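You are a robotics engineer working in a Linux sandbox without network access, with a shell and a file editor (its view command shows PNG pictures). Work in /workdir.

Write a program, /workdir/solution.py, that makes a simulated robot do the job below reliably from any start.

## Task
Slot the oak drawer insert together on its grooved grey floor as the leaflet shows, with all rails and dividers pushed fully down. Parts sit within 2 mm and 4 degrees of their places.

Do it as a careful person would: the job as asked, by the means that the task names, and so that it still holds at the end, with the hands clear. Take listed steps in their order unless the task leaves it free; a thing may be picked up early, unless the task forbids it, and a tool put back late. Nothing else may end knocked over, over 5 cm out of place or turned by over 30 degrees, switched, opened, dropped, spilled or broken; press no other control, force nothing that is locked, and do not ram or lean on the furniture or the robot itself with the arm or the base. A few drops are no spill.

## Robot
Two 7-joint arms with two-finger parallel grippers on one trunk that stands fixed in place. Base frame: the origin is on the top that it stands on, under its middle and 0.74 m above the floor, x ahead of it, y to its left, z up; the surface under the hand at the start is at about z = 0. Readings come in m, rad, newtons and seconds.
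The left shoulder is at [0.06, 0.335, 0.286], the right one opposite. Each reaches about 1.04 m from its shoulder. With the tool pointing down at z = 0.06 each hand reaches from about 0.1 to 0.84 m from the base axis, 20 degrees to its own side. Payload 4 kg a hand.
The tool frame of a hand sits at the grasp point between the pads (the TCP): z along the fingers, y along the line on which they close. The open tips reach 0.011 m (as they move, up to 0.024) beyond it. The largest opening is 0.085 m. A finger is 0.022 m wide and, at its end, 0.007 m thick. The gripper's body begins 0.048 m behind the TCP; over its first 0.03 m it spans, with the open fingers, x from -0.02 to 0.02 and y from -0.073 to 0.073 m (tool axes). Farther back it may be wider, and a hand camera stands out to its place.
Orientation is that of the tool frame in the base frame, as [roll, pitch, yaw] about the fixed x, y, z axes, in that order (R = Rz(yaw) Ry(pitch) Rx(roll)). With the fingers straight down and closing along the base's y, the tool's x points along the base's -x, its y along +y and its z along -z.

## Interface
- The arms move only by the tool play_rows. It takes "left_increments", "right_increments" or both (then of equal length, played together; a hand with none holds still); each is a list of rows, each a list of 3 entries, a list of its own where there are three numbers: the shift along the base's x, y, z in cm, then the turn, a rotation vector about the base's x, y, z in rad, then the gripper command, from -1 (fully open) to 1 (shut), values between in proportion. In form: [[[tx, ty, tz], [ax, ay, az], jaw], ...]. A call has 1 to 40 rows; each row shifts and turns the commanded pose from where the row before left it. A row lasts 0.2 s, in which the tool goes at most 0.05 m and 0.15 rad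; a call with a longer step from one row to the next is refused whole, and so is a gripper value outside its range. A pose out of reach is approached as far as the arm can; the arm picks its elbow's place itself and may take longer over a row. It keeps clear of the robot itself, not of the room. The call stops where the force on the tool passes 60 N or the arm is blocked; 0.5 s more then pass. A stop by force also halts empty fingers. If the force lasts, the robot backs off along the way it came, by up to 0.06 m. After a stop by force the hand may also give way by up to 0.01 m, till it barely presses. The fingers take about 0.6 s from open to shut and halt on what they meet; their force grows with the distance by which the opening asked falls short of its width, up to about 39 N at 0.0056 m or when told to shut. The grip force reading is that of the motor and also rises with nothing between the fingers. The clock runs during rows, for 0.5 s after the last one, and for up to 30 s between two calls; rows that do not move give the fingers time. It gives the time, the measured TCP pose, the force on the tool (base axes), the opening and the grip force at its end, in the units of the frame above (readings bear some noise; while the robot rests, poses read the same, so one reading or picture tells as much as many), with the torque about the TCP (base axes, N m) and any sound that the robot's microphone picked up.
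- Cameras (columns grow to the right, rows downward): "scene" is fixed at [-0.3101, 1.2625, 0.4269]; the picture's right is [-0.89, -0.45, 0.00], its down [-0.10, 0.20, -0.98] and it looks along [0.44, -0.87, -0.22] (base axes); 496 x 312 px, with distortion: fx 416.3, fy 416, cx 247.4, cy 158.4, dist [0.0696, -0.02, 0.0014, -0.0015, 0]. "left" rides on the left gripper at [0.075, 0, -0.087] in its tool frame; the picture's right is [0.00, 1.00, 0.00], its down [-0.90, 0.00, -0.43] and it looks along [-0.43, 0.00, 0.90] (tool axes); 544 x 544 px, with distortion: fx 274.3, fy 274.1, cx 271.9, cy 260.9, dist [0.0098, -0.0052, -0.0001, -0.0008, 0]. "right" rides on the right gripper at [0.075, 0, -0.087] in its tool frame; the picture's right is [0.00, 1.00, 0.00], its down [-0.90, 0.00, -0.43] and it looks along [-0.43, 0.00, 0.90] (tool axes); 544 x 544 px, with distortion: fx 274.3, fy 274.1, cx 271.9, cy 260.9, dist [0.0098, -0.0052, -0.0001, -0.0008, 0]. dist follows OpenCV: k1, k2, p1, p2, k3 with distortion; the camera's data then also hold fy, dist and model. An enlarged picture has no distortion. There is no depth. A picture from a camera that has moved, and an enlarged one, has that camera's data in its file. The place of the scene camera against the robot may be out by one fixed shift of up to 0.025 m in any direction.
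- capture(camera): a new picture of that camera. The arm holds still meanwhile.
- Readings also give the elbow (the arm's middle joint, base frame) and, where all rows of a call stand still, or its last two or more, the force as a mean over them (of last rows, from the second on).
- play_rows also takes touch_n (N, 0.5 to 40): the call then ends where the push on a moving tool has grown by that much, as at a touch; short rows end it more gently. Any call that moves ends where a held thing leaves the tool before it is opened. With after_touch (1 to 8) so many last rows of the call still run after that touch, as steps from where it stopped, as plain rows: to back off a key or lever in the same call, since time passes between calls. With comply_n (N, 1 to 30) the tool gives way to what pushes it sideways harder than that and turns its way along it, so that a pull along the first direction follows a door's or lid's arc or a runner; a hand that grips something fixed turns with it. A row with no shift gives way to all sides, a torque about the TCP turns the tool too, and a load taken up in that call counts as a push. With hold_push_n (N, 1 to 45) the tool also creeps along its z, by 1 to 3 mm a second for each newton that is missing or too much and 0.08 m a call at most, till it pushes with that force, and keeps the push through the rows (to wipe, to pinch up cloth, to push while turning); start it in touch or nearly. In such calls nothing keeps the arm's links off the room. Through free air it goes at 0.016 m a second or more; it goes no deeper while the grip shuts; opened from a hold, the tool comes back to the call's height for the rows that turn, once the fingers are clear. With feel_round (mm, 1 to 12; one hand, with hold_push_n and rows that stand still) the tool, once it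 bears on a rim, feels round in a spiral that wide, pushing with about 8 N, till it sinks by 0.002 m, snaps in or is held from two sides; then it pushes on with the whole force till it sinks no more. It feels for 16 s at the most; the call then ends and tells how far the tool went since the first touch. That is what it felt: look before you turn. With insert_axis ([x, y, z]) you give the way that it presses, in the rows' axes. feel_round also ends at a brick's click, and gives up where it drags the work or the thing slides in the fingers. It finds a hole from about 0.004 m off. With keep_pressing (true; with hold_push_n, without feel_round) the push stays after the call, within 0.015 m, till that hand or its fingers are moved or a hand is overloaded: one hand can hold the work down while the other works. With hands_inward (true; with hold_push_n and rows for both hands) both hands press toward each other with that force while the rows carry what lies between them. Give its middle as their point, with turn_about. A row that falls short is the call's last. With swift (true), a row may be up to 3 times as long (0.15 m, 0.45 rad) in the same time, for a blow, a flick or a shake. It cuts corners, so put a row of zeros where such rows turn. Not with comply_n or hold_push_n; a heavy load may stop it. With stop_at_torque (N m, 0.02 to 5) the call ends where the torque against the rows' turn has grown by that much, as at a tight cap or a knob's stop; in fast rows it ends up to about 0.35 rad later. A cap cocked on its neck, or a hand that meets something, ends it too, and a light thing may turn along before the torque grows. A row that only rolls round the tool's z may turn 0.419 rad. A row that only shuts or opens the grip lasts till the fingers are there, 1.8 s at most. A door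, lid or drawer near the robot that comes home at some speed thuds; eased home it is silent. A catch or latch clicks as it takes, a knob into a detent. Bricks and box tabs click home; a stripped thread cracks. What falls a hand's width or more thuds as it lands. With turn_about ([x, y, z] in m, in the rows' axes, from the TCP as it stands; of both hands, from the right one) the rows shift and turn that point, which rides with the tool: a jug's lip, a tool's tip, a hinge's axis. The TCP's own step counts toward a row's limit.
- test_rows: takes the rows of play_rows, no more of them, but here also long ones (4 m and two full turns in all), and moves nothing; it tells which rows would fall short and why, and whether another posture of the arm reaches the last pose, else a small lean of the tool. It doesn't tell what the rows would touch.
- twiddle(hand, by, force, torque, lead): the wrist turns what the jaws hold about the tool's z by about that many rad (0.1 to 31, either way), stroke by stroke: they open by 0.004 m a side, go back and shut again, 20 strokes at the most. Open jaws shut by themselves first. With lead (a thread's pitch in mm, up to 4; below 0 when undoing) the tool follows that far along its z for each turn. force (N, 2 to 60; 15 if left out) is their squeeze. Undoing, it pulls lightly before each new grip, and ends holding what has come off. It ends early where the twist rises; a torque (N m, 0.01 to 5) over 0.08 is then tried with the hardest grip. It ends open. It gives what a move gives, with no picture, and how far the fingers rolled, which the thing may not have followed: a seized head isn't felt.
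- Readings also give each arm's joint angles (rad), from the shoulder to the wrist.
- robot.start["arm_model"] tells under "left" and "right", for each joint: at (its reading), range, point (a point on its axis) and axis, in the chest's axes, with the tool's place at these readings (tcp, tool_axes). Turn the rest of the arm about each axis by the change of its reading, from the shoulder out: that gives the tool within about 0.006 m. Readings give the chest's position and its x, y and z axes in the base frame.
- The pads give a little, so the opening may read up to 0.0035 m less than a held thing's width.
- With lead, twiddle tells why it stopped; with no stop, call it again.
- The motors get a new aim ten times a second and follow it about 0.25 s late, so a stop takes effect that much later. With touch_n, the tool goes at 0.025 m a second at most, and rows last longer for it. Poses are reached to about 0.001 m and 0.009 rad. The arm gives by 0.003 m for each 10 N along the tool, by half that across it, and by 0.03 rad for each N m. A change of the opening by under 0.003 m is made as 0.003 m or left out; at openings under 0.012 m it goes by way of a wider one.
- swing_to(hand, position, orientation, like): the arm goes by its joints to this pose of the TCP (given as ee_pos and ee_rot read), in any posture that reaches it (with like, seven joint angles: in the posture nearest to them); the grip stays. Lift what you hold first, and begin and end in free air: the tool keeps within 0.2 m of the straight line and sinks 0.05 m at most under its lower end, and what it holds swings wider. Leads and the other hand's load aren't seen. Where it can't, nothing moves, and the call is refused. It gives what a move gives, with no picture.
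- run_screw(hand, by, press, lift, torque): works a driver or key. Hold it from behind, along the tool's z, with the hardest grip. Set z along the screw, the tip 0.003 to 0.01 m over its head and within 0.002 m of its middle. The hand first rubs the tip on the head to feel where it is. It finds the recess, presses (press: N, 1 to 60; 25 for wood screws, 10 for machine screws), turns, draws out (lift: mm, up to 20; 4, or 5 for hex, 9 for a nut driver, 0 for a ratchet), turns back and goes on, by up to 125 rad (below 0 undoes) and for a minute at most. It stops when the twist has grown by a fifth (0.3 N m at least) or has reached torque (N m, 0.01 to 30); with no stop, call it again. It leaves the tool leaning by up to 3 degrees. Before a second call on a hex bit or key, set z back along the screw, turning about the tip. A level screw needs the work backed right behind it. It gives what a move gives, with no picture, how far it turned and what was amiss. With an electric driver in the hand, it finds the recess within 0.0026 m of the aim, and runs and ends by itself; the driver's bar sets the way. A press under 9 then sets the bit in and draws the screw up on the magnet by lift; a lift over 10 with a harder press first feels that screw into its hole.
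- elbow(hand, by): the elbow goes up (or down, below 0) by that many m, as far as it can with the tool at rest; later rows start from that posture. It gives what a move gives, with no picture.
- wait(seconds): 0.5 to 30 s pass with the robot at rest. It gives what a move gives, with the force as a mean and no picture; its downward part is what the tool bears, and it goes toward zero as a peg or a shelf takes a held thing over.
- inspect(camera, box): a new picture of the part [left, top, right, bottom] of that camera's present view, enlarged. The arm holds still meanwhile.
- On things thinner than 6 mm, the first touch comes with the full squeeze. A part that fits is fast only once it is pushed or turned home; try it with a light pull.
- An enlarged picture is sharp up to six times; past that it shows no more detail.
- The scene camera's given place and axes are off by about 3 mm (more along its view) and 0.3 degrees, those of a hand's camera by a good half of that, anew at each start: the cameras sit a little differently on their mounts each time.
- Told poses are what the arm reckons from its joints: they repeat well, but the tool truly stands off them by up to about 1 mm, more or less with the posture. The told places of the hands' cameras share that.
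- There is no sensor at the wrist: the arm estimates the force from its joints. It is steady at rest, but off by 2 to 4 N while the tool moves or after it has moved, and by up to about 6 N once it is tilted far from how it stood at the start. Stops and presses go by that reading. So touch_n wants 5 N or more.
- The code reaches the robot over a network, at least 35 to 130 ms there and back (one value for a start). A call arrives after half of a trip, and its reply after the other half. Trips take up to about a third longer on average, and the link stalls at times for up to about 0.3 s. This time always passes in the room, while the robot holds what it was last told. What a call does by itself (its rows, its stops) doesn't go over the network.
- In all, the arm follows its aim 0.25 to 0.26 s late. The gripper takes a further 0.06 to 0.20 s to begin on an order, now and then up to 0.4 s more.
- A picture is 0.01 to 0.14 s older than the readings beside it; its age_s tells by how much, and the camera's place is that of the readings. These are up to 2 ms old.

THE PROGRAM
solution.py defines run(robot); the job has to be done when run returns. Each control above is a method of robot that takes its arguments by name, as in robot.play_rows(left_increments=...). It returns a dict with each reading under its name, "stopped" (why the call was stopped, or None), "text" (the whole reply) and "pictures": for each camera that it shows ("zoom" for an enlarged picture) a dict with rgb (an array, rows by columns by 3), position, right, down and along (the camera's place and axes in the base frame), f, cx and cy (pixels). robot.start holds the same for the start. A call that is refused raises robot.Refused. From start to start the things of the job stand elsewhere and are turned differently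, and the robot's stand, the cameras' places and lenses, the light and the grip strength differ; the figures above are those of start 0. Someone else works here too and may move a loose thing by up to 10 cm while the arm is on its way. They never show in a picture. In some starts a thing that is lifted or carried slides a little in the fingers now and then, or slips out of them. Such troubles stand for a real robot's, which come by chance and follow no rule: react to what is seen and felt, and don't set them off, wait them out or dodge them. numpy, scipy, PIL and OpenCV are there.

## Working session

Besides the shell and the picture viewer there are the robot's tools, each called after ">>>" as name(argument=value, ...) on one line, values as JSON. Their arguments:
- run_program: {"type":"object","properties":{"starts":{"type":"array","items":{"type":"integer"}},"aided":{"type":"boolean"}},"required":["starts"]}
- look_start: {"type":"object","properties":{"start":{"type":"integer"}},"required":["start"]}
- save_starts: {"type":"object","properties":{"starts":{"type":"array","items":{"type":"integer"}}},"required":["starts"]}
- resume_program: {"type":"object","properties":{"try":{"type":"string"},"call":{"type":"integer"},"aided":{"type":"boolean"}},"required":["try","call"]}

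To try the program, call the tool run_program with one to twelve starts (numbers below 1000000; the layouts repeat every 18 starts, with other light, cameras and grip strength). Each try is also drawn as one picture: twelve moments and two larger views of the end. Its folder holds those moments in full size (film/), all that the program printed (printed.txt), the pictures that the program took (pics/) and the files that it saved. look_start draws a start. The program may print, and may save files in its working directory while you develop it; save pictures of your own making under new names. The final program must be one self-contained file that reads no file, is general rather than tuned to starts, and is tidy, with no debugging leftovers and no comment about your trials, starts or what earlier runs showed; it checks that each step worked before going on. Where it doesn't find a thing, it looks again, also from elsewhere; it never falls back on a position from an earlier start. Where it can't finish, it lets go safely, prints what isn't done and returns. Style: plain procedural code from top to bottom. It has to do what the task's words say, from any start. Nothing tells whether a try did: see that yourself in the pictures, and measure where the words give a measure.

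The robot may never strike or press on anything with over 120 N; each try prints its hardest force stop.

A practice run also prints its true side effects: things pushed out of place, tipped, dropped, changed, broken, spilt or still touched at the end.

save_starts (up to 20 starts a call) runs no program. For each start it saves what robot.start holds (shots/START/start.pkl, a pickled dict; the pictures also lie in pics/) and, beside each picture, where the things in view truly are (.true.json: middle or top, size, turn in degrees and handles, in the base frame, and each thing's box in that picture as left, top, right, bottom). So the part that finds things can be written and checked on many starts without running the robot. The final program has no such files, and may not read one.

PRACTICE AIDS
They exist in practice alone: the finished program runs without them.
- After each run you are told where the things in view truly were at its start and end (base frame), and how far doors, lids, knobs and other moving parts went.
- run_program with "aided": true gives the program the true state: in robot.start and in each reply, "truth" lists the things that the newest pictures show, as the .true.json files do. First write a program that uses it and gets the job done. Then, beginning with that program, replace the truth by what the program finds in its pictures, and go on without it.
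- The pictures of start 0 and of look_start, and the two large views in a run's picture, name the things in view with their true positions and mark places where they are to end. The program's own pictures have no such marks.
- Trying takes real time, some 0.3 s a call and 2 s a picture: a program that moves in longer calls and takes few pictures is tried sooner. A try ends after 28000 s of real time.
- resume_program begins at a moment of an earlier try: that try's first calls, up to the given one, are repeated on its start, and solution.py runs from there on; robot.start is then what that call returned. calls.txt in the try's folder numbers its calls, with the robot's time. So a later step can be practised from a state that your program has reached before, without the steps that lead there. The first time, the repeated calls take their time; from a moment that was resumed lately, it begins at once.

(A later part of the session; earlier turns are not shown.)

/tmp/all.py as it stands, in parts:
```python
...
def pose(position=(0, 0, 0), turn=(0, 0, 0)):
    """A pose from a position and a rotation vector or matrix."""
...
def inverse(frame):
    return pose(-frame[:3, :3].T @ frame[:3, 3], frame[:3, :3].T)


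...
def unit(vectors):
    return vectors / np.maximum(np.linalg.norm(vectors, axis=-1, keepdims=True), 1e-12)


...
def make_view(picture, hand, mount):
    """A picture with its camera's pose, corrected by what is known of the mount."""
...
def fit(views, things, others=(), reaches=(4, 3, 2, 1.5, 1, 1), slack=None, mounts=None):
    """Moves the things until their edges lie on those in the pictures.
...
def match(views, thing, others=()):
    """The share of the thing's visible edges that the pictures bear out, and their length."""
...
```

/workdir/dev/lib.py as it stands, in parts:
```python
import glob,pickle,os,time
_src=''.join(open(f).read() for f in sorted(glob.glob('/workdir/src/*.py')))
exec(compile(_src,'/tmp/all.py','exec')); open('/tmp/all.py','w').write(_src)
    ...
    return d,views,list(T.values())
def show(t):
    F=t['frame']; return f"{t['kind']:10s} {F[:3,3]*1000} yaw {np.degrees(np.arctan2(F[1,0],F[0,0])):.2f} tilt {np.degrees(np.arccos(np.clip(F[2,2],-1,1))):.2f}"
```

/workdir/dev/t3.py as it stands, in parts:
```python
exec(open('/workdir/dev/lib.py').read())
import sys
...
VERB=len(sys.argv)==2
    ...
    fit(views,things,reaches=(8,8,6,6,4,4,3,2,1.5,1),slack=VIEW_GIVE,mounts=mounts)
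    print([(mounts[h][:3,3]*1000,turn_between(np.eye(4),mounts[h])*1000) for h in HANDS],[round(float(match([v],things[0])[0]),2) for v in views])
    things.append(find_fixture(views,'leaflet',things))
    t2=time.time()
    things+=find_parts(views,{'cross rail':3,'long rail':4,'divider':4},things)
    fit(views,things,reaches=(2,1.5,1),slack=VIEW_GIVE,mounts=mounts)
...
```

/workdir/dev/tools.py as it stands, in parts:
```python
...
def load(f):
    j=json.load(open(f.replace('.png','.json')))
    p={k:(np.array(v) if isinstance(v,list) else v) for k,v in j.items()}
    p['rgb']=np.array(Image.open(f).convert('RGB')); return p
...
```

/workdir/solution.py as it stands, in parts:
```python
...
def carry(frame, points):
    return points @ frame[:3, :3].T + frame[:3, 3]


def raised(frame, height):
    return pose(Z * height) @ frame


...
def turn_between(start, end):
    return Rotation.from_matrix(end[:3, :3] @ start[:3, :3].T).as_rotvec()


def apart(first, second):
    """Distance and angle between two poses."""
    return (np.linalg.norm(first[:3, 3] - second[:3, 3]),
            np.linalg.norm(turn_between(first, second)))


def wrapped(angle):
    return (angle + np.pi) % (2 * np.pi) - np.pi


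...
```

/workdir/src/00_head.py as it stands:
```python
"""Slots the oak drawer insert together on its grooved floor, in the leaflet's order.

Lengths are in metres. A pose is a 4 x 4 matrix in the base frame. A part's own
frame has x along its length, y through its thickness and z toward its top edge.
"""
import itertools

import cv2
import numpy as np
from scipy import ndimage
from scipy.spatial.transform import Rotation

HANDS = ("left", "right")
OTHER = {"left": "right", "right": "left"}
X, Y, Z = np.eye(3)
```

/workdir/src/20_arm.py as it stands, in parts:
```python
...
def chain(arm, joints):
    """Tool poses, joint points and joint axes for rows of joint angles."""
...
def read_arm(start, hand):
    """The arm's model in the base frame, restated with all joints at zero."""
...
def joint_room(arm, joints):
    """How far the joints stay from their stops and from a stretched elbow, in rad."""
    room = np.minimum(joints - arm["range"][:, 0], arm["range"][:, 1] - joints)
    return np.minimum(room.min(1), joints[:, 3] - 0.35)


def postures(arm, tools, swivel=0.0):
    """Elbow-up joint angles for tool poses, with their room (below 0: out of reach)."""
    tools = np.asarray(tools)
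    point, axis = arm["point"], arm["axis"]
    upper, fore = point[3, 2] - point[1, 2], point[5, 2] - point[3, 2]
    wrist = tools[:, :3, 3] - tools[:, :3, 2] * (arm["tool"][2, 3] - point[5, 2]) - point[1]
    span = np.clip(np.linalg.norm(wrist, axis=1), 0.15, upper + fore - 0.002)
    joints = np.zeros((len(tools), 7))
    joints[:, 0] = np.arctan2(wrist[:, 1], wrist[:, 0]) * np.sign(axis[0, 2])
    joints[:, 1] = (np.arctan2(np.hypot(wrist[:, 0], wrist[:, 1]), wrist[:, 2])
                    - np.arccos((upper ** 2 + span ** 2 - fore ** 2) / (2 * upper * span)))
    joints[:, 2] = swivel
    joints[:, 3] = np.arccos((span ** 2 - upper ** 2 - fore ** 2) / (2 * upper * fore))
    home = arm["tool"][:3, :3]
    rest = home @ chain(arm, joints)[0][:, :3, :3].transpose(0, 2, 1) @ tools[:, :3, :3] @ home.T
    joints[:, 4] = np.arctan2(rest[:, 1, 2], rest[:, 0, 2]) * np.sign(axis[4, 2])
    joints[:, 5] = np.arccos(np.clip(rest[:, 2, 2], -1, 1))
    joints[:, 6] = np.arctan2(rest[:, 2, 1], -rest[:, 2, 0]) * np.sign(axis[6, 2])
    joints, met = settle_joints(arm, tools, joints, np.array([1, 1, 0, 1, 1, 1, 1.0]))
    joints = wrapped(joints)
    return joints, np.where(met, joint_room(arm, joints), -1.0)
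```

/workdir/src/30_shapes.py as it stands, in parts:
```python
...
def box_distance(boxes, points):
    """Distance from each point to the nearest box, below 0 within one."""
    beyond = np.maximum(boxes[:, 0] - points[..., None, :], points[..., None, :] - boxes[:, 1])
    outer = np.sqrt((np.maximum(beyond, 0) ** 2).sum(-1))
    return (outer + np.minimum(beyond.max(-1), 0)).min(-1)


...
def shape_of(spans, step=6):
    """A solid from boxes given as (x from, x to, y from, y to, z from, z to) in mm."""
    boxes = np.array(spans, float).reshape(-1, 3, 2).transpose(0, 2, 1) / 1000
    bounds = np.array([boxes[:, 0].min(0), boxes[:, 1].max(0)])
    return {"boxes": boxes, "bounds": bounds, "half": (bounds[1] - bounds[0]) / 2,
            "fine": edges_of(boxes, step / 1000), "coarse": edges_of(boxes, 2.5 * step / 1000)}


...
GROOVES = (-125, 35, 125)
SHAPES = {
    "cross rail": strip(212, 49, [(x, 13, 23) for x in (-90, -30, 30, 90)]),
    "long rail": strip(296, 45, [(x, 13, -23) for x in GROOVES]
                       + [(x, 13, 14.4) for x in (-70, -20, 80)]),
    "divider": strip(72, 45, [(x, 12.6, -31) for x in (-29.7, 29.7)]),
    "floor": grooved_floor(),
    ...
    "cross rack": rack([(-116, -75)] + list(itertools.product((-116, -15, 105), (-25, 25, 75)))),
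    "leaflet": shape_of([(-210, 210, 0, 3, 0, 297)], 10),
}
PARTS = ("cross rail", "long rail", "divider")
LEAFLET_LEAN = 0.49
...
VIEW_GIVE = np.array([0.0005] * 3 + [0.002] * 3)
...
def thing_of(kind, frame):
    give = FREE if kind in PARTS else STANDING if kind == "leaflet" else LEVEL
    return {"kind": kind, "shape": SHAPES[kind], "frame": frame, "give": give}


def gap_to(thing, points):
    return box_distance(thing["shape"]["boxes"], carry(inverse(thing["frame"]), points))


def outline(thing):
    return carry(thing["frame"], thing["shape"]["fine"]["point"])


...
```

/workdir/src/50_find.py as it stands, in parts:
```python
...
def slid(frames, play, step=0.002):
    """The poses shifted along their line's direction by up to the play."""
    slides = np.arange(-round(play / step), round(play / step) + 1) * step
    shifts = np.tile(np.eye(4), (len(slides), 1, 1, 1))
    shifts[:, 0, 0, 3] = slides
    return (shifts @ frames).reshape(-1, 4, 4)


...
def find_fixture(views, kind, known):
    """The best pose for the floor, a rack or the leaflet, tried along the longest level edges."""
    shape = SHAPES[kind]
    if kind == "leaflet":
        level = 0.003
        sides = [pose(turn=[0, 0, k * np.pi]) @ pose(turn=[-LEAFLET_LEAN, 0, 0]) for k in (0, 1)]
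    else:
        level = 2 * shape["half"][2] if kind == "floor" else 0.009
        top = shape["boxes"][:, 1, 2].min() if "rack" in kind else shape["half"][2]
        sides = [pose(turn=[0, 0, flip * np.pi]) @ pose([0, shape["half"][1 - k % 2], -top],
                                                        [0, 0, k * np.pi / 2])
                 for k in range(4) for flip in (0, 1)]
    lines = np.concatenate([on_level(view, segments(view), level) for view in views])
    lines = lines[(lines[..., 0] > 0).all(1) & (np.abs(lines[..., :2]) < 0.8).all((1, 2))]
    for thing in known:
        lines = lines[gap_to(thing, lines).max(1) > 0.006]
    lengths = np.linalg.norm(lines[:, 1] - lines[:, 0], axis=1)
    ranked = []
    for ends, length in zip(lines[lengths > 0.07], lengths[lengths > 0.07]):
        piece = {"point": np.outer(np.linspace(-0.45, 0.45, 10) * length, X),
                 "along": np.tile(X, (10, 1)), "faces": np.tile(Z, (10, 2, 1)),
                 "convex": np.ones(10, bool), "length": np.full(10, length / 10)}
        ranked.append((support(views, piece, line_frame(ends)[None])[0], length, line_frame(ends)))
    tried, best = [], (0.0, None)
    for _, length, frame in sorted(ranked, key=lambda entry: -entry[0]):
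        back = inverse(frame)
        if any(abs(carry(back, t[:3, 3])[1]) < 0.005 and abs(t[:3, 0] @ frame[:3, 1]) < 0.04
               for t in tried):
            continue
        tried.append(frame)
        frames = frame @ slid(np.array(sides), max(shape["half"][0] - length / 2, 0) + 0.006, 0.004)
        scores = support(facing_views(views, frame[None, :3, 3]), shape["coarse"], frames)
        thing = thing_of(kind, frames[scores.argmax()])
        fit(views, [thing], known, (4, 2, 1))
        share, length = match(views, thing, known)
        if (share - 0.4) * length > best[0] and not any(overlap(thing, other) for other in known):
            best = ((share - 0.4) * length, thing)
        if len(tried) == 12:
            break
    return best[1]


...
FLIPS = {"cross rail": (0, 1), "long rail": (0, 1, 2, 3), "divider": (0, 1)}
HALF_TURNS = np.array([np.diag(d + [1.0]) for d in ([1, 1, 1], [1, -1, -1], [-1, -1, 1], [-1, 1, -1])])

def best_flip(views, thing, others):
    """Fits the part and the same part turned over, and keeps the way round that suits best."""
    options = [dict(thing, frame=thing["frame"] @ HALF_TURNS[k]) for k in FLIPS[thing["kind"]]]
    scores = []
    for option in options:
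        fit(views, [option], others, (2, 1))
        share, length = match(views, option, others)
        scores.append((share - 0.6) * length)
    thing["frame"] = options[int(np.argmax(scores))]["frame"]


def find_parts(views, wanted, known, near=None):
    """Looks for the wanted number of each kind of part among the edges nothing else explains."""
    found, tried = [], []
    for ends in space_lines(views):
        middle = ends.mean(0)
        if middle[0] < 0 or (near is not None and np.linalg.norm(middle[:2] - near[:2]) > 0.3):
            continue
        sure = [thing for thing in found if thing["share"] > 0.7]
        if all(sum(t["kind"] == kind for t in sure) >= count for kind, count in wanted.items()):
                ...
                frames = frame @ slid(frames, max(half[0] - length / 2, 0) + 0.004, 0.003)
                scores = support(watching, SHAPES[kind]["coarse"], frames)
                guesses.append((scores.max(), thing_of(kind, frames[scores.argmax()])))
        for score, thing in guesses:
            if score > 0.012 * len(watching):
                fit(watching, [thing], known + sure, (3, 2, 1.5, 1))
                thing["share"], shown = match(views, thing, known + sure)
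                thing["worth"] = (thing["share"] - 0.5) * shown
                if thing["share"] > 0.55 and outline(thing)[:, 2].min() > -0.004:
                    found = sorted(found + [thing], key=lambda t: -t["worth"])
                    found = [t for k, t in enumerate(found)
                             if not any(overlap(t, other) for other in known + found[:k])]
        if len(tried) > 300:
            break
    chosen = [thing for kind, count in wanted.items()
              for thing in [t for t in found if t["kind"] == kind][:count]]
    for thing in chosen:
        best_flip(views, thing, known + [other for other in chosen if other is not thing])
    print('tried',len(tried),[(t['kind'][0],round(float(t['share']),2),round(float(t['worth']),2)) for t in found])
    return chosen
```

```bash
cd /workdir; python3 - <<'E'
p='src/50_find.py'; s=open(p).read()
s=s.replace('''        frames = frame @ slid(np.array(sides), max(shape["half"][0] - length / 2, 0) + 0.006, 0.004)
''','''        frames = frame @ slid(np.array(sides), max(shape["half"][0] - length / 2, 0) + 0.006, 0.004)
        if kind == "leaflet":
            frames = frames[frames[:, 0, 1] > 0]
''')
s=s.replace('''    for thing in known:
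        lines = lines[gap_to(thing, lines).max(1) > 0.006]
''','''    if kind == "leaflet":
        lines = lines[np.abs(unit(lines[:, 1] - lines[:, 0])[:, 1]) > 0.8]
    for thing in known:
        lines = lines[gap_to(thing, lines).max(1) > 0.006]
''')
a=s.index('def best_flip'); b=s.index('def find_parts')
s=s[:a]+'''def best_of(views, thing, others, frames, reaches=(2, 1.5, 1)):
    """Fits the thing from each of the poses and keeps the best fit, the first one in doubt."""
    options = [dict(thing, frame=frame) for frame in frames]
    scores = []
    for option in options:
        fit(views, [option], others, reaches)
        share, length = match(views, option, others)
        scores.append((share - 0.5) * length * (1 if scores else 1.02))
    thing["frame"] = options[int(np.argmax(scores))]["frame"]


def polish(views, thing, others):
    """Settles which way round a part lies, and how it leans where its lower edges are dim."""
    best_of(views, thing, others, [thing["frame"] @ HALF_TURNS[k] for k in FLIPS[thing["kind"]]])
    frame = thing["frame"]
    lean = np.arctan2(frame[2, 1], frame[2, 2])
    ridge = pose(Z * thing["shape"]["half"][2] * np.cos(lean))
    rolls = [np.round(lean / (np.pi / 2)) * np.pi / 2 - lean, 0, -0.07, 0.07]
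    best_of(views, thing, others, [frame @ ridge @ pose(turn=roll * X) @ inverse(ridge) for roll in rolls])


'''+s[b:]
s=s.replace("best_flip(views, thing, known","polish(views, thing, known")
s=s.replace('''                if thing["share"] > 0.55 and outline(thing)[:, 2].min() > -0.004:''','''                enough = shown > 0.3 * thing["shape"]["fine"]["length"].sum()
                if thing["share"] > 0.55 and enough and outline(thing)[:, 2].min() > -0.004:''')
open(p,'w').write(s)
p='src/30_shapes.py'; s=open(p).read()
s=s.replace('''    "leaflet": shape_of([(-210, 210, 0, 3, 0, 297)], 10),
''','''    "leaflet": shape_of([(-210, 210, 0, 3, 0, 297)], 10),
    "stand": shape_of([(-215, 215, 3, 200, -100, 297)], 40),
''')
open(p,'w').write(s)
p='dev/t3.py'; s=open(p).read()
s=s.replace("""    things.append(find_fixture(views,'leaflet',things))
""","""    things.append(find_fixture(views,'leaflet',things)); stand=thing_of('stand',things[-1]['frame'])
""").replace("'divider':4},things)","'divider':4},things+[stand])").replace("    print([(mounts","    if VERB: print([(mounts")
s=s.replace("else 9)","else 12)")
open(p,'w').write(s)
E
(python3 dev/t3.py 0 1 2 3 4 5 6 7 8 > /tmp/a.txt & python3 dev/t3.py 9 10 11 12 13 14 15 16 17 > /tmp/b.txt; wait); cat /tmp/a.txt /tmp/b.txt | sed "s/('l', [0-9.]*, [12][0-9.]*), //g"
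```

```text
tried 98 [('c', 0.84, 1.32), ('c', 0.85, 1.17), ('c', 0.72, 0.8), ('d', 0.89, 0.67), ('d', 0.88, 0.52), ('d', 0.8, 0.48), ('d', 0.88, 0.48)]
start 0 times 5.0 3.7 10.5
tried 136 [('c', 0.83, 0.93), ('c', 0.79, 0.81), ('c', 0.8, 0.81), ('d', 0.81, 0.6), ('d', 0.86, 0.51), ('d', 0.81, 0.42), ('d', 0.8, 0.23)]
start 1 times 4.7 3.6 14.8
tried 113 [('c', 0.87, 1.43), ('c', 0.87, 1.13), ('c', 0.79, 0.88), ('d', 0.84, 0.63), ('d', 0.85, 0.58), ('d', 0.89, 0.57), ('d', 0.88, 0.27)]
start 2 times 4.7 3.3 13.7
tried 156 [('c', 0.84, 1.28), ('c', 0.84, 1.2), ('c', 0.86, 1.18), ('d', 0.87, 0.89), ('d', 0.9, 0.85), ('d', 0.86, 0.64), ('d', 0.84, 0.41)]
start 3 times 4.6 3.9 16.2
tried 68 [('c', 0.84, 1.03), ('c', 0.75, 0.82), ('c', 0.76, 0.81), ('d', 0.88, 0.74), ('d', 0.85, 0.73), ('d', 0.85, 0.65), ('d', 0.83, 0.49), ('c', 0.58, 0.22)]
start 4 times 4.6 3.3 8.5
   BAD leaflet [0.531 0.088 0.   ] [ 0.988 11.94   5.417] dyaw 0.3 tilt 28.0/0 [0.71 2.1 ]
tried 270 [('c', 0.84, 1.4), ('c', 0.82, 1.3), ('c', 0.84, 1.03), ('d', 0.9, 0.85), ('d', 0.88, 0.78), ('d', 0.85, 0.49), ('d', 0.87, 0.36)]
start 5 times 4.5 4.0 29.9
tried 138 [('c', 0.88, 0.99), ('c', 0.89, 0.93), ('c', 0.77, 0.86), ('d', 0.9, 0.82), ('d', 0.91, 0.7), ('d', 0.86, 0.51), ('d', 0.94, 0.37), ('l', 0.56, 0.19)]
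start 6 times 4.9 4.4 14.1
tried 262 [('c', 0.85, 1.2), ('c', 0.88, 1.15), ('c', 0.87, 1.02), ('d', 0.83, 0.59), ('d', 0.88, 0.59), ('d', 0.9, 0.57), ('d', 0.85, 0.39)]
start 7 times 4.8 3.9 29.0
tried 301 [('c', 0.84, 0.74), ('c', 0.87, 0.73), ('c', 0.83, 0.7), ('d', 0.87, 0.65), ('d', 0.82, 0.38), ('d', 0.85, 0.19), ('d', 0.57, 0.06)]
start 8 times 5.2 3.7 28.4
   BAD divider [ 0.574 -0.419  0.032] [-89.906 -23.726   0.242] dyaw 82.7 tilt 0.2/0 [0.88 0.54]
   FALSE divider    [ 510.778 -307.916   88.937] yaw -9.78 tilt 65.79 [[0.   0.58 0.   0.   0.69 0.45 0.   0.   0.   0.   0.   0.  ]
 [0.   0.28 0.   0.   0.31 0.36 0.   0.   0.   0.   0.   0.  ]]
tried 192 [('c', 0.86, 1.28), ('c', 0.83, 1.08), ('c', 0.8, 0.95), ('d', 0.86, 0.72), ('d', 0.85, 0.7), ('d', 0.89, 0.58), ('d', 0.82, 0.57)]
start 9 times 5.1 4.2 20.6
tried 112 [('c', 0.83, 1.05), ('c', 0.88, 0.99), ('c', 0.85, 0.94), ('c', 0.82, 0.82), ('c', 0.81, 0.74), ('d', 0.86, 0.64), ('d', 0.86, 0.61), ('d', 0.9, 0.51), ('d', 0.81, 0.26)]
start 10 times 4.6 3.5 12.0
tried 161 [('c', 0.82, 1.38), ('c', 0.78, 1.19), ('c', 0.79, 1.18), ('d', 0.78, 0.7), ('d', 0.82, 0.63), ('d', 0.86, 0.52), ('d', 0.78, 0.49)]
start 11 times 4.9 4.4 17.4
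tried 61 [('c', 0.75, 0.87), ('c', 0.78, 0.86), ('c', 0.73, 0.85), ('d', 0.88, 0.72), ('d', 0.82, 0.65), ('d', 0.82, 0.65), ('d', 0.8, 0.47)]
start 12 times 4.6 4.0 7.3
tried 102 [('c', 0.86, 1.16), ('c', 0.88, 1.11), ('c', 0.84, 0.99), ('d', 0.9, 0.72), ('d', 0.87, 0.67), ('d', 0.88, 0.49), ('d', 0.85, 0.43), ('c', 0.55, 0.16)]
start 13 times 4.6 3.6 11.6
tried 265 [('c', 0.87, 1.34), ('c', 0.87, 1.3), ('c', 0.85, 1.17), ('d', 0.89, 0.79), ('d', 0.87, 0.77), ('d', 0.87, 0.74), ('d', 0.86, 0.53)]
start 14 times 4.4 4.2 27.8
tried 101 [('c', 0.85, 1.42), ('c', 0.83, 1.29), ('c', 0.84, 1.22), ('d', 0.89, 0.99), ('d', 0.91, 0.87), ('d', 0.91, 0.61), ('d', 0.84, 0.58)]
start 15 times 5.0 4.7 12.9
tried 197 [('c', 0.82, 1.17), ('c', 0.84, 1.12), ('c', 0.82, 1.07), ('d', 0.85, 0.78), ('d', 0.85, 0.62), ('d', 0.8, 0.44), ('d', 0.83, 0.27)]
start 16 times 4.9 4.5 21.1
tried 126 [('c', 0.88, 1.44), ('c', 0.87, 1.26), ('c', 0.77, 0.94), ('d', 0.9, 0.8), ('d', 0.87, 0.66), ('d', 0.82, 0.46), ('d', 0.88, 0.33)]
start 17 times 5.0 4.1 17.2
```

```bash
cd /workdir; python3 - <<'E'
import pickle,numpy as np
d=pickle.load(open('shots/0/start.pkl','rb'))
print(d['arm_model']['left']['range'],d['arm_model']['right']['range']); print(d.keys())
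E
grep -n "test_rows" -A3 dev/*.py | head -20; for r in runs/004_start10 runs/005_start0 runs/006_start0; do grep -i -E "fall|short|stop" $r/printed.txt | cut -c1-400 | head -8; done
```

```text
[[-3.05433, 3.05433], [-2.19911, 2.19911], [-3.05433, 3.05433], [0.03491, 2.53073], [-3.05433, 3.05433], [-2.04204, 2.04204], [-3.05433, 3.05433]] [[-3.05433, 3.05433], [-2.19911, 2.19911], [-3.05433, 3.05433], [0.03491, 2.53073], [-3.05433, 3.05433], [-2.04204, 2.04204], [-3.05433, 3.05433]]
dict_keys(['stopped', 'text', 'time', 'left_ee_pos', 'left_ee_rot', 'left_contact_force', 'left_wrist_torque', 'left_finger_gap', 'left_grip_force', 'left_joint angles', 'left_elbow', 'right_ee_pos', 'right_ee_rot', 'right_contact_force', 'right_wrist_torque', 'right_finger_gap', 'right_grip_force', 'right_joint angles', 'right_elbow', 'chest position', 'chest axes', 'pictures', 'arm_model'])
dev/ex2.py:49:    print(robot.test_rows(left_increments=[[[-30,-12,-10],[0,0,0],0]])['text'])
left 35.9 err mm [ 0.6 -0.2 15.7] mrad [ 2. -2. -2.] F [0.5, 0.0, -0.2] gap 0.0 30.3 stopped in row 8 (left hand): the force on the tool changed by as much as was asked; the commanded pose now lies on the row's line, as far along as the tool got
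left hand would fall short: row 1 (row 1: the arm would meet the robot's body; short by 0.024 m and 0.0 rad; no clear posture reaches the last pose from here)
```

```bash
cd /workdir; df -h /workdir /tmp | cat; du -sh runs; ls runs/008_start3 runs/008_start3/pics | head -50 | tr '\n' ' '; head -5 runs/008_start3/calls.txt | cut -c1-200
python3 - <<'E'
p='src/00_head.py'; s=open(p).read()
s=s.replace("import itertools\n","import functools\nimport itertools\n").replace("from scipy import ndimage\n","")
open(p,'w').write(s)
p='src/20_arm.py'; s=open(p).read()
s=s.replace('''from a stretched elbow, in rad."""''','''from a stretched elbow or wrist, in rad."""''')
s=s.replace("return np.minimum(room.min(1), joints[:, 3] - 0.35)","return np.minimum(room.min(1), np.minimum(joints[:, 3] - 0.35, joints[:, 5] - 0.15))")
s=s.replace("def postures(arm, tools, swivel=0.0):","def postures(arm, tools):").replace("    joints[:, 2] = swivel\n","")
open(p,'w').write(s)
p='src/30_shapes.py'; s=open(p).read()
s=s.replace('''    "stand": shape_of([(-215, 215, 3, 200, -100, 297)], 40),
''','''    "stand": shape_of([(-215, 215, 3, 200, -100, 297)], 40),
    "wall": shape_of([(-500, 500, 190, 300, 0, 440)], 100),
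    "trunk": shape_of([(-60, 50, -50, 50, 0, 300), (10, 110, 285, 385, 0, 330),
                       (10, 110, -385, -285, 0, 330)], 40),
''')
s+='''

def clearance(first, second):
    """The least distance between two things, below 0 where they cut into each other."""
    least = 0.05
    for one, other in ((first, second), (second, first)):
        edges = one["shape"]["fine"]
        points = carry(inverse(other["frame"]) @ one["frame"], edges["point"][edges["convex"]])
        points = points[box_distance(other["shape"]["bounds"][None], points) < least]
        if len(points):
            least = min(least, box_distance(other["shape"]["boxes"], points).min())
    return least


def tip_of(gap):
    """How far the fingertips reach beyond the grasp point at this opening."""
    return np.sqrt(0.057 ** 2 - (gap / 2 - 0.0047) ** 2) - 0.033


@functools.cache
def hand_shape(gap_mm):
    inner, tip = gap_mm / 2, 1000 * tip_of(gap_mm / 1000)
    finger = [(-11, 11, inner, inner + thick, tip - top, tip - bottom)
              for thick, bottom, top in ((7.5, 0, 6), (13, 6, 14), (18, 14, 24), (24, 24, 35))]
    finger += [(-18, 18, inner, inner + 33, -47, tip - 35),
               (-18, 18, min(inner - 1, 12), inner, -47, tip - 44)]
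    mirrored = [(a, b, -d, -c, e, f) for a, b, c, d, e, f in finger]
    wide = 64 + inner / 4.5
    return shape_of(finger + mirrored + [
        (-20, 20, -wide, wide, -90, -47), (-45, 45, -45, 45, -350, -90),
        (-57, -45, -18, 18, -120, -82), (45, 98, -45, 45, -180, -113),
        (62, 98, -22, 22, -113, -80)], 14)


def hand_at(tool, gap):
    return {"kind": "hand", "shape": hand_shape(round(gap * 1000)), "frame": tool}
'''
open(p,'w').write(s)
E
cat > src/60_move.py <<'E'


# ---------------------------------------------------------------- moving and looking

OPEN_GAP = 0.085
CAMERA_ON_TOOL = pose([0.075, 0, -0.087],
                      np.array([[0, 1, 0], [-0.9028, 0, -0.43], [-0.43, 0, 0.9028]]).T)
WHOLE_PICTURE = [0, 0, 544, 544]
ABOVE_FINGERS = [92, 0, 452, 360]
PARKS = {"left": pose([0.25, 0.62, 0.35], np.pi * X), "right": pose([0.25, -0.62, 0.35], np.pi * X)}


def reading(cell, hand, name):
    return np.array(cell["now"][f"{hand}_{name}"])


def tool_pose(cell, hand):
    turn = Rotation.from_euler("xyz", reading(cell, hand, "ee_rot"))
    return pose(reading(cell, hand, "ee_pos"), turn.as_matrix())


def hand_now(cell, hand):
    return hand_at(tool_pose(cell, hand), float(reading(cell, hand, "finger_gap")))


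def rows_through(start, poses, jaw, stride=0.046, swing=0.14):
    rows = []
    for goal in poses:
        shift, turn = goal[:3, 3] - start[:3, 3], turn_between(start, goal)
        count = int(max(np.linalg.norm(shift) / stride, np.linalg.norm(turn) / swing)) + 1
        rows += [[(100 * shift / count).tolist(), (turn / count).tolist(), jaw]] * count
        start = goal
    return rows


def play(cell, hand, rows, **options):
    """Plays rows on one hand and tells why they stopped early, if they did."""
    for first in range(0, len(rows), 40):
        reply = cell["robot"].play_rows(**{hand + "_increments": rows[first:first + 40]}, **options)
        cell["now"].update(reply)
        if reply["stopped"]:
            note("   stopped", hand, reply["stopped"][:150])  # DEV
            return reply["stopped"]
    return None


def move(cell, hand, poses, stride=0.046, **options):
    rows = rows_through(tool_pose(cell, hand), poses, cell["jaw"][hand], stride)
    return play(cell, hand, rows, **options)


def set_gap(cell, hand, gap):
    cell["jaw"][hand] = float(np.clip(1 - 2 * gap / OPEN_GAP, -1, 1))
    play(cell, hand, [[[0, 0, 0], [0, 0, 0], cell["jaw"][hand]]] * 3)


def surroundings(cell, hand, but=()):
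    things = cell["things"] + cell["fixed"] + [hand_now(cell, OTHER[hand])]
    return [thing for thing in things if all(thing is not other for other in but)]


def room_for(body, things, enough=-1.0):
    """The least distance from a body to the table and the things; gives up below enough."""
    points = outline(body)
    least = points[:, 2].min()
    low, high = points.min(0) - 0.03, points.max(0) + 0.03
    for thing in things:
        if least < enough:
            break
        corners = carry(thing["frame"], np.array(list(itertools.product(*thing["shape"]["bounds"].T))))
        if (corners.max(0) > low).all() and (corners.min(0) < high).all():
            least = min(least, clearance(body, thing))
    return least


def route(cell, hand, start, goal, held=None):
    """Poses on a way that suits the arm's joints and clears everything, or None."""
    arm = cell["arms"][hand]
    joints = postures(arm, [start, goal])[0]
    if apart(start, tool_pose(cell, hand))[0] < 0.01:
        present = reading(cell, hand, "joint angles")
        joints[0] = present + wrapped(joints[0] - present)
    dense = chain(arm, np.linspace(joints[0], joints[1], 100))[0]
    effort = np.cumsum([0] + [max(a / 0.04, b / 0.125) for a, b in map(apart, dense, dense[1:])])
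    shares = np.linspace(0, 1, int(effort[-1]) + 2)[1:-1]
    plain = dense[np.searchsorted(effort, shares * effort[-1])]
    plain[:, 2, 3] = start[2, 3] + shares * (goal[2, 3] - start[2, 3])
    arch = np.minimum(1, 4 * np.minimum(shares, 1 - shares))
    things = surroundings(cell, hand, [held["part"]] if held else [])
    gap = float(reading(cell, hand, "finger_gap"))
    for back, up in ((0, 0), (0, 0.03), (0, 0.08), (0.05, 0.03), (0.05, 0.14), (0.12, 0.1), (0, 0.26)):
        path = plain.copy()
        path[:, :3, 3] += np.outer(arch, [-back, 0, up])
        bodies = [hand_at(tool, gap) for tool in path]
        bodies += [dict(held["part"], frame=tool @ held["grip"]) for tool in path if held]
        if all(room_for(body, things, 0.012) >= 0.012 for body in bodies):
            return list(path) + [goal]
    return None


def travel(cell, hand, goal, held=None):
    """Takes the hand through free air to a pose; tells whether it got there."""
    path = route(cell, hand, tool_pose(cell, hand), goal, held)
    if path is None:
        note("   no route", hand, goal[:3, 3])  # DEV
        return False
    move(cell, hand, path)
    distance, angle = apart(tool_pose(cell, hand), goal)
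    note("   travel", hand, goal[:3, 3], round(distance, 4), round(angle, 3), reading(cell, hand, "joint angles"))  # DEV
    return distance < 0.006 and angle < 0.04


def look(cell, hand, box=WHOLE_PICTURE):
    picture = cell["robot"].inspect(camera=hand, box=box)["pictures"]["zoom"]
    view = make_view(picture, hand, cell["mounts"][hand])
    view["told"] = view["frame"]
    view["blocks"] = [dict(hand_now(cell, hand), shape=without_camera(hand_now(cell, hand)["shape"])),
                      hand_now(cell, OTHER[hand])]
    return view


def without_camera(shape):
    return dict(shape, boxes=shape["boxes"][:-2])


def camera_stand(eye, target, bearing):
    """The tool pose that shows the target in the part of the picture above the fingers."""
    along = unit(np.array(target, float) - eye)
    right = unit(np.cross(along, [np.cos(bearing), np.sin(bearing), 0]))
    camera = pose(eye, np.array([right, np.cross(along, right), along]).T)
    return camera @ pose(turn=-0.38 * X) @ inverse(CAMERA_ON_TOOL)
E
cat > src/65_survey.py <<'E'


# ---------------------------------------------------------------- the survey of the table

SURVEY = {
    "right": [((0.46, 0.02), (0.30, 0.04), 0.6), ((0.46, -0.11), (0.38, -0.22), 0.0),
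              ((0.22, -0.08), (0.24, -0.16), 1.2), ((0.24, -0.44), (0.27, -0.27), -0.3),
              ((0.49, -0.44), (0.41, -0.29), -1.2), ((0.40, -0.26), (0.42, -0.27), 0.0)],
    "left": [((0.24, 0.14), (0.30, 0.08), -1.2), ((0.50, 0.24), (0.38, 0.38), 0.0),
             ((0.26, 0.30), (0.36, 0.40), -0.5), ((0.26, 0.58), (0.38, 0.45), 0.3),
             ((0.49, 0.54), (0.42, 0.45), 1.2), ((0.40, 0.42), (0.40, 0.42), 0.0)]}
STOCK = {"cross rail": 3, "long rail": 4, "divider": 4}


def survey(cell):
    for hand in HANDS:
        tool = tool_pose(cell, hand)
        move(cell, hand, [raised(tool, 0.37 - tool[2, 3])])
    travel(cell, "left", PARKS["left"])
    views = []
    for hand, stands in SURVEY.items():
        for eye, target, bearing in stands:
            travel(cell, hand, camera_stand([*eye, 0.46], [*target, 0.02], bearing))
            views.append(look(cell, hand, ABOVE_FINGERS))
        travel(cell, hand, PARKS[hand])
    things = cell["things"]
    for kind in ("floor", "cross rack", "long rack"):
        things.append(find_fixture(views, kind, things))
    fit(views, things, reaches=(8, 8, 6, 6, 4, 4, 3, 2, 1.5, 1), slack=VIEW_GIVE, mounts=cell["mounts"])
    leaflet = find_fixture(views, "leaflet", things)
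    upright = leaflet["frame"] @ pose(turn=LEAFLET_LEAN * X)
    cell["fixed"] += [leaflet, thing_of("stand", leaflet["frame"]), thing_of("wall", upright)]
    things += find_parts(views, STOCK, things + cell["fixed"])
    fit(views, things, cell["fixed"], (2, 1.5, 1), VIEW_GIVE, cell["mounts"])
    for thing in things:  # DEV
        note(show(thing), np.round(match(views, thing, things), 2))  # DEV
E
sed -i "s/    print('tried',len(tried)\(.*\)$/    note('tried',len(tried)\1  # DEV/" src/50_find.py
cat > dev/devhead.py <<'E'

import pickle, time, traceback
np.set_printoptions(precision=4,suppress=True,linewidth=200)
LOG={'file':None}
def note(*a):
    print(*a,file=LOG['file'],flush=True)
def show(t):
    F=t['frame']; return f"{t['kind']:10s} {(F[:3,3]*1000).round(1)} yaw {np.degrees(np.arctan2(F[1,0],F[0,0])):.2f} tilt {np.degrees(np.arccos(np.clip(F[2,2],-1,1))):.2f}"
def diff(A,B):
    D=inverse(B)@A; return f"{(D[:3,3]*1000).round(2)} mm {(turn_between(np.eye(4),D)*1000).round(1)} mrad"
class Recorder:
    def __init__(s,robot): s.robot=robot; s.start=robot.start; s.Refused=robot.Refused; s.calls=[]; s.n=0
    def __getattr__(s,name):
        def call(**k):
            s.n+=1
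            try: r=getattr(s.robot,name)(**k)
            except s.Refused as e: s.calls.append((name,k,str(e))); note('   REFUSED',name,e); raise
            s.calls.append((name,k,dict(r,pictures={c:{a:b for a,b in p.items() if a!='rgb'} for c,p in r.get('pictures',{}).items()})))
            if name=='inspect': note('   [picture',s.n,k['camera'],']')
            return r
        return call
E
cat > dev/devtail.py <<'E'

real_run=run
def run(robot):
    LOG['file']=open('log.txt','w'); rec=Recorder(robot); t=time.process_time()
    try: real_run(rec)
    except Exception: note(traceback.format_exc()); print(traceback.format_exc()[-600:])
    note('cpu',time.process_time()-t)
    pickle.dump({'start':robot.start,'calls':rec.calls},open('calls.pkl','wb'))
E
cat > dev/build.py <<'E'
import sys,glob
src=sorted(glob.glob('/workdir/src/*.py')); T=[open(f).read() for f in src]
if len(sys.argv)>1 and sys.argv[1]=='final':
    out=''.join(l for l in ''.join(T).splitlines(True) if not l.rstrip().endswith('# DEV'))
else:
    out=T[0]+open('/workdir/dev/devhead.py').read()+''.join(T[1:])+''.join(open(f).read() for f in sys.argv[1:])+open('/workdir/dev/devtail.py').read()
open('/workdir/solution.py','w').write(out); compile(out,'s','exec'); print(len(out.splitlines()),'lines')
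E
python3 - <<'E'
p='/workdir/dev/lib.py'; s=open(p).read()
s=s.replace("_src=''.join(open(f).read() for f in sorted(glob.glob('/workdir/src/*.py')))","_T=[open(f).read() for f in sorted(glob.glob('/workdir/src/*.py'))]; _src=_T[0]+open('/workdir/dev/devhead.py').read()+''.join(_T[1:])")
s=s[:s.index('def show')]
s+='''
class Done(Exception): pass
class Replay:
    class Refused(Exception): pass
    def __init__(s,folder,upto=10**9):
        d=pickle.load(open(folder+'/calls.pkl','rb')); s.start=d['start']; s.calls=d['calls']; s.n=0; s.folder=folder; s.upto=upto
    def __getattr__(s,name):
        def call(**k):
            if s.n>=min(len(s.calls),s.upto): raise Done()
            n,k0,r=s.calls[s.n]; s.n+=1
            if n!=name: raise Done(f'diverged at {s.n}: {n} vs {name}')
            if isinstance(r,str): raise s.Refused(r)
            for c,p in r.get('pictures',{}).items(): p['rgb']=cv2.imread(f'{s.folder}/pics/{s.n:03d}_{c}.png')[...,::-1]
            if name=='inspect': note('   [picture',s.n,k['camera'],']')
            return r
        return call
'''
open(p,'w').write(s)
E
cat > dev/exA.py <<'E'

def top_grip(kind,x,depth,sign,lean=0.0,width=0.012):
    half=SHAPES[kind]['half']
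    return pose([x,0,half[2]-depth],lean*Y)@pose(turn=np.diag([sign,-sign,-1.0]))@pose(-Z*tip_of(width))
def run(robot):
    cell={'robot':robot,'now':dict(robot.start),'arms':{h:read_arm(robot.start,h) for h in HANDS},'mounts':{h:np.eye(4) for h in HANDS},
          'jaw':{h:-1.0 for h in HANDS},'things':[],'fixed':[thing_of('trunk',np.eye(4))]}
    survey(cell)
    floor=cell['things'][0]
    plan=[('cross rail',pose([x/1000,0,0.0265],np.pi/2*Z)) for x in GROOVES]+[('long rail',pose([0,y,0.0285])) for y in (0.03,-0.03,0.09,-0.09)]
    plan+=[('divider',pose([x,y,0.0285],np.pi/2*Z)) for x,y in ((-.07,.06),(-.07,-.06),(-.02,0),(.08,-.06))]
    placed=[]
    for kind,place in plan:
        best=None
        for part in cell['things']:
            if part['kind']!=kind or any(part is p for p in placed) or part['frame'][2,2]<0.9: continue
            hand='left' if kind=='long rail' else 'right'
            for sign in (1,-1):
                G=top_grip(kind,0,0.02,sign)
                for flip in ((0,) if kind=='long rail' else (0,2)):
                    A=part['frame']@G; B=floor['frame']@place@HALF_TURNS[flip]@G
                    room=postures(cell['arms'][hand],[A,B])[1].min()
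                    c=min(room_for(hand_at(A,0.024),surroundings(cell,hand,[part])),room_for(hand_at(B,0.02),surroundings(cell,hand,[part])))
                    score=min(room,0.5)+min(c,0.005)*200
                    if room>0 and (best is None or score>best[0]): best=(score,part,hand,G,place@HALF_TURNS[flip],room,c)
        if best is None: note('none for',kind); continue
        _,part,hand,G,place,room,c=best
        note('=====',show(part),hand,room,c)
        if apart(tool_pose(cell,OTHER[hand]),PARKS[OTHER[hand]])[0]>0.02: travel(cell,OTHER[hand],PARKS[OTHER[hand]])
        cell['jaw'][hand]=1-2*0.026/OPEN_GAP
        if not travel(cell,hand,raised(part['frame']@G,0.07)): return
        v=look(cell,hand); before=part['frame']
        near=[dict(t,give=np.array([.0005]*3+[.002]*3)) for t in cell['things'] if t is not part]
        mine=dict(part,give=np.array([.001,.001,.0005,.003,.003,.01]))
        fit([v],[mine]+near,cell['fixed'],(6,4,3,2,1.5,1),np.array([.001]*3+[.003]*3))
        seen=v['told']@inverse(v['frame'])@mine['frame']
        note('hover: part moved',diff(mine['frame'],before),'for hand',diff(seen,before),match([v],mine,near))
        move(cell,hand,[raised(seen@G,0.03)])
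        move(cell,hand,[seen@G],touch_n=8)
        note('at grasp',diff(tool_pose(cell,hand),seen@G),reading(cell,hand,'contact_force'))
        set_gap(cell,hand,0)
        note('closed',reading(cell,hand,'finger_gap'),reading(cell,hand,'grip_force'),reading(cell,hand,'contact_force'),diff(tool_pose(cell,hand),seen@G))
        held={'part':part,'grip':inverse(G)}
        move(cell,hand,[raised(seen@G,0.075)])
        if not travel(cell,hand,raised(floor['frame']@place@G,0.08),held): return
        for height in ({'cross rail':0.010,'long rail':0.051,'divider':0.051}[kind],)*2:
            v=look(cell,hand); T=tool_pose(cell,hand)
            mine=dict(part,frame=T@held['grip'],give=np.array([.003,.002,.002,.002,.01,.004]))
            base=[dict(floor,give=np.array([.002,.002,.001,.003,.003,.005]))]+[dict(p,give=np.array([.002,.002,.001,.003,.003,.005])) for p in placed]
            fit([v],[mine]+base,[t for t in cell['things'] if t is not part and t is not floor and all(t is not p for p in placed)],(8,6,4,3,2,1.5,1,1))
            goal=base[0]['frame']@place@inverse(mine['frame'])@T
            note('in hand',diff(mine['frame'],T@inverse(G)),np.round(match([v],mine,base),2),'floor',diff(base[0]['frame'],floor['frame']),np.round(match([v],base[0],base+[mine]),2),'off',diff(mine['frame'],base[0]['frame']@place))
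            for b,p in zip(base[1:],placed): note('      placed',b['kind'],diff(b['frame'],base[0]['frame']@p['place']),np.round(match([v],b,base+[mine]),2))
            held['grip']=inverse(T)@mine['frame']
            move(cell,hand,[raised(goal,height)])
            note('above',diff(tool_pose(cell,hand),raised(goal,height)),reading(cell,hand,'contact_force'))
        move(cell,hand,[raised(goal,-0.003)],stride=0.003,touch_n=7)
        note('touch',diff(tool_pose(cell,hand),goal),reading(cell,hand,'contact_force'),reading(cell,hand,'wrist_torque'))
        for k in range(2):
            move(cell,hand,[raised(tool_pose(cell,hand),-0.003)],stride=0.001)
            note('press',diff(tool_pose(cell,hand),goal),reading(cell,hand,'contact_force'),reading(cell,hand,'wrist_torque'))
        move(cell,hand,[raised(tool_pose(cell,hand),0.004)],stride=0.002)
        note('eased',diff(tool_pose(cell,hand),goal),reading(cell,hand,'contact_force'))
        set_gap(cell,hand,0.022)
        move(cell,hand,[raised(tool_pose(cell,hand),0.07)])
        part['frame']=floor['frame']@place; part['place']=place; placed.append(part)
    travel(cell,hand,camera_stand(floor['frame'][:3,3]+[0.05,-0.1,0.36],floor['frame'][:3,3],0.6)); look(cell,hand,ABOVE_FINGERS)
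E
python3 dev/build.py dev/exA.py
```

```text
Filesystem      Size  Used Avail Use% Mounted on
/dev/vda        252G  2.0G   80G   3% /
/dev/vda        252G  2.0G   80G   3% /
482M	runs
runs/008_start3: calls.txt film film.png log.txt pics printed.txt solution.py survey.pkl  runs/008_start3/pics: 000_left.json 000_left.png 000_right.json 000_right.png 000_scene.json 000_scene.png 006_zoom.json 006_zoom.png 009_zoom.json 009_zoom.png 011_zoom.json 011_zoom.png 014_zoom.json 014_zoom.png 016_zoom.json 016_zoom.png 018_zoom.json 018_zoom.png 022_zoom.json 022_zoom.png 025_zoom.json 025_zoom.png 027_zoom.json 027_zoom.png 030_zoom.json 030_zoom.png 032_zoom.json 032_zoom.png 035_zoom.json 035_zoom.png 037_zoom.json 037_zoom.png 1 0.8 s play_rows
2 1.7 s play_rows
3 7.2 s play_rows
4 11.8 s play_rows
5 11.9 s inspect
970 lines
```

>>> run_program(starts=[6,3])

```text
start 6: the program ran to its end; ended at 395 s after 220 calls; force stops 0; side effects: none; picture: runs/009_start6/film.png
truly, at the start (base frame, m): grooved insert floor middle [0.288, 0.094, 0.006], turned 140.0 degrees; cross rail middle [0.505, -0.146, 0.034], turned -1.0 degrees; cross rail middle [0.504, -0.196, 0.034], turned -1.0 degrees; cross rail middle [0.504, -0.246, 0.034], turned -1.0 degrees; long rail middle [0.402, 0.527, 0.032], turned 2.0 degrees; long rail middle [0.404, 0.477, 0.032], turned 2.0 degrees; long rail middle [0.405, 0.427, 0.032], turned 2.0 degrees; long rail middle [0.407, 0.378, 0.032], turned 2.0 degrees; short dark divider middle [0.21, -0.126, 0.023], turned 164.0 degrees; short dark divider middle [0.271, -0.202, 0.023], turned 82.0 degrees; short dark divider middle [0.511, -0.303, 0.032], turned 81.0 degrees; short dark divider middle [0.418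, -0.323, 0.032], turned -71.0 degrees; drawer insert leaflet middle [0.625, 0.115, 0.133], turned -90.0 degrees; cross rail board middle [0.459, -0.22, 0.009], turned -91.0 degrees; long rail board middle [0.405, 0.452, 0.009], turned -88.0 degrees; small carcass door middle [0.779, -0.061, 0.191], turned to 0.0 degrees (shut 0.0, open 100.0)
truly, at the end (base frame, m): grooved insert floor middle [0.289, 0.095, 0.006], turned 139.0 degrees; cross rail middle [0.384, 0.014, 0.033], turned 49.0 degrees; cross rail middle [0.262, 0.118, 0.033], turned 49.0 degrees; cross rail middle [0.194, 0.176, 0.033], turned 49.0 degrees; long rail middle [0.308, 0.118, 0.035], turned 139.0 degrees; long rail middle [0.269, 0.072, 0.035], turned 139.0 degrees; long rail middle [0.23, 0.027, 0.035], turned 139.0 degrees; long rail middle [0.347, 0.164, 0.035], turned 139.0 degrees; short dark divider middle [0.301, 0.079, 0.056], turned -131.0 degrees; short dark divider middle [0.266, 0.193, 0.035], turned -131.0 degrees; short dark divider middle [0.303, 0.004, 0.035], turned 49.0 degrees; short dark divider middle [0.382, 0.096, 0.035], turned 49.0 degrees; cross rail board middle [0.459, -0.22, 0.009], turned -91.0 degrees; long rail board middle [0.405, 0.452, 0.009], turned -88.0 degrees; drawer insert leaflet middle [0.625, 0.115, 0.133], turned -90.0 degrees
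truly, parts that move: small carcass door turns from 0 (shut) to 100 (open) degrees: 0 at the start, 0 to 0 on the way, 0 at the end; front left foot turns from 0 (shut) to 720 (open) degrees: -0 at the start, -0 to -0 on the way, -0 at the end; front right foot turns from 0 (shut) to 720 (open) degrees: -0 at the start, -0 to -0 on the way, -0 at the end; shop vacuum switch turns from -7 (shut) to 7 (open) degrees: -7 at the start, -7 to -7 on the way, -7 at the end

start 3: the program ran to its end; ended at 338 s after 203 calls; force stops 0; side effects: none; picture: runs/009_start3/film.png
truly, at the start (base frame, m): grooved insert floor middle [0.385, 0.121, 0.006], turned -90.0 degrees; cross rail middle [0.437, -0.171, 0.034], turned 5.0 degrees; cross rail middle [0.441, -0.221, 0.034], turned 5.0 degrees; cross rail middle [0.445, -0.271, 0.034], turned 5.0 degrees; long rail middle [0.425, 0.52, 0.032], turned 0.0 degrees; long rail middle [0.425, 0.47, 0.032], turned 0.0 degrees; long rail middle [0.425, 0.42, 0.032], turned 0.0 degrees; long rail middle [0.348, 0.347, 0.032], turned -5.0 degrees; short dark divider middle [0.199, 0.016, 0.023], turned -58.0 degrees; short dark divider middle [0.209, -0.084, 0.023], turned 44.0 degrees; short dark divider middle [0.245, -0.275, 0.032], turned -169.0 degrees; short dark divider middle [0.454, -0.342, 0.032], turned 82.0 degrees; cross rail board middle [0.399, -0.249, 0.009], turned -85.0 degrees; small carcass door middle [0.779, -0.061, 0.191], turned to 0.0 degrees (shut 0.0, open 100.0); drawer insert leaflet middle [0.631, 0.098, 0.133], turned -91.0 degrees; long rail board middle [0.425, 0.445, 0.009], turned -90.0 degrees
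truly, at the end (base frame, m): grooved insert floor middle [0.385, 0.121, 0.006], turned -90.0 degrees; cross rail middle [0.384, 0.246, 0.033], turned 0.0 degrees; cross rail middle [0.385, 0.086, 0.033], turned 0.0 degrees; cross rail middle [0.386, -0.004, 0.033], turned -180.0 degrees; long rail middle [0.415, 0.121, 0.035], turned -90.0 degrees; long rail middle [0.475, 0.122, 0.035], turned -90.0 degrees; long rail middle [0.354, 0.121, 0.035], turned -90.0 degrees; long rail middle [0.295, 0.12, 0.035], turned -90.0 degrees; short dark divider middle [0.324, 0.191, 0.035], turned -179.0 degrees; short dark divider middle [0.384, 0.142, 0.035], turned -180.0 degrees; short dark divider middle [0.245, -0.275, 0.032], turned -169.0 degrees; short dark divider middle [0.445, 0.191, 0.035], turned 0.0 degrees; drawer insert leaflet middle [0.631, 0.098, 0.133], turned -91.0 degrees; cross rail board middle [0.399, -0.249, 0.009], turned -85.0 degrees; long rail board middle [0.425, 0.447, 0.009], turned -90.0 degrees; small carcass door middle [0.779, -0.061, 0.191], turned to 0.0 degrees (shut 0.0, open 100.0)
truly, parts that move: small carcass door turns from 0 (shut) to 100 (open) degrees: 0 at the start, 0 to 0 on the way, 0 at the end; front right foot stem slides from 0 (shut) to 10 (open) mm: -0 at the start, -0 to -0 on the way, -0 at the end; front right foot turns from 0 (shut) to 720 (open) degrees: -0 at the start, -0 to -0 on the way, -0 at the end
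```

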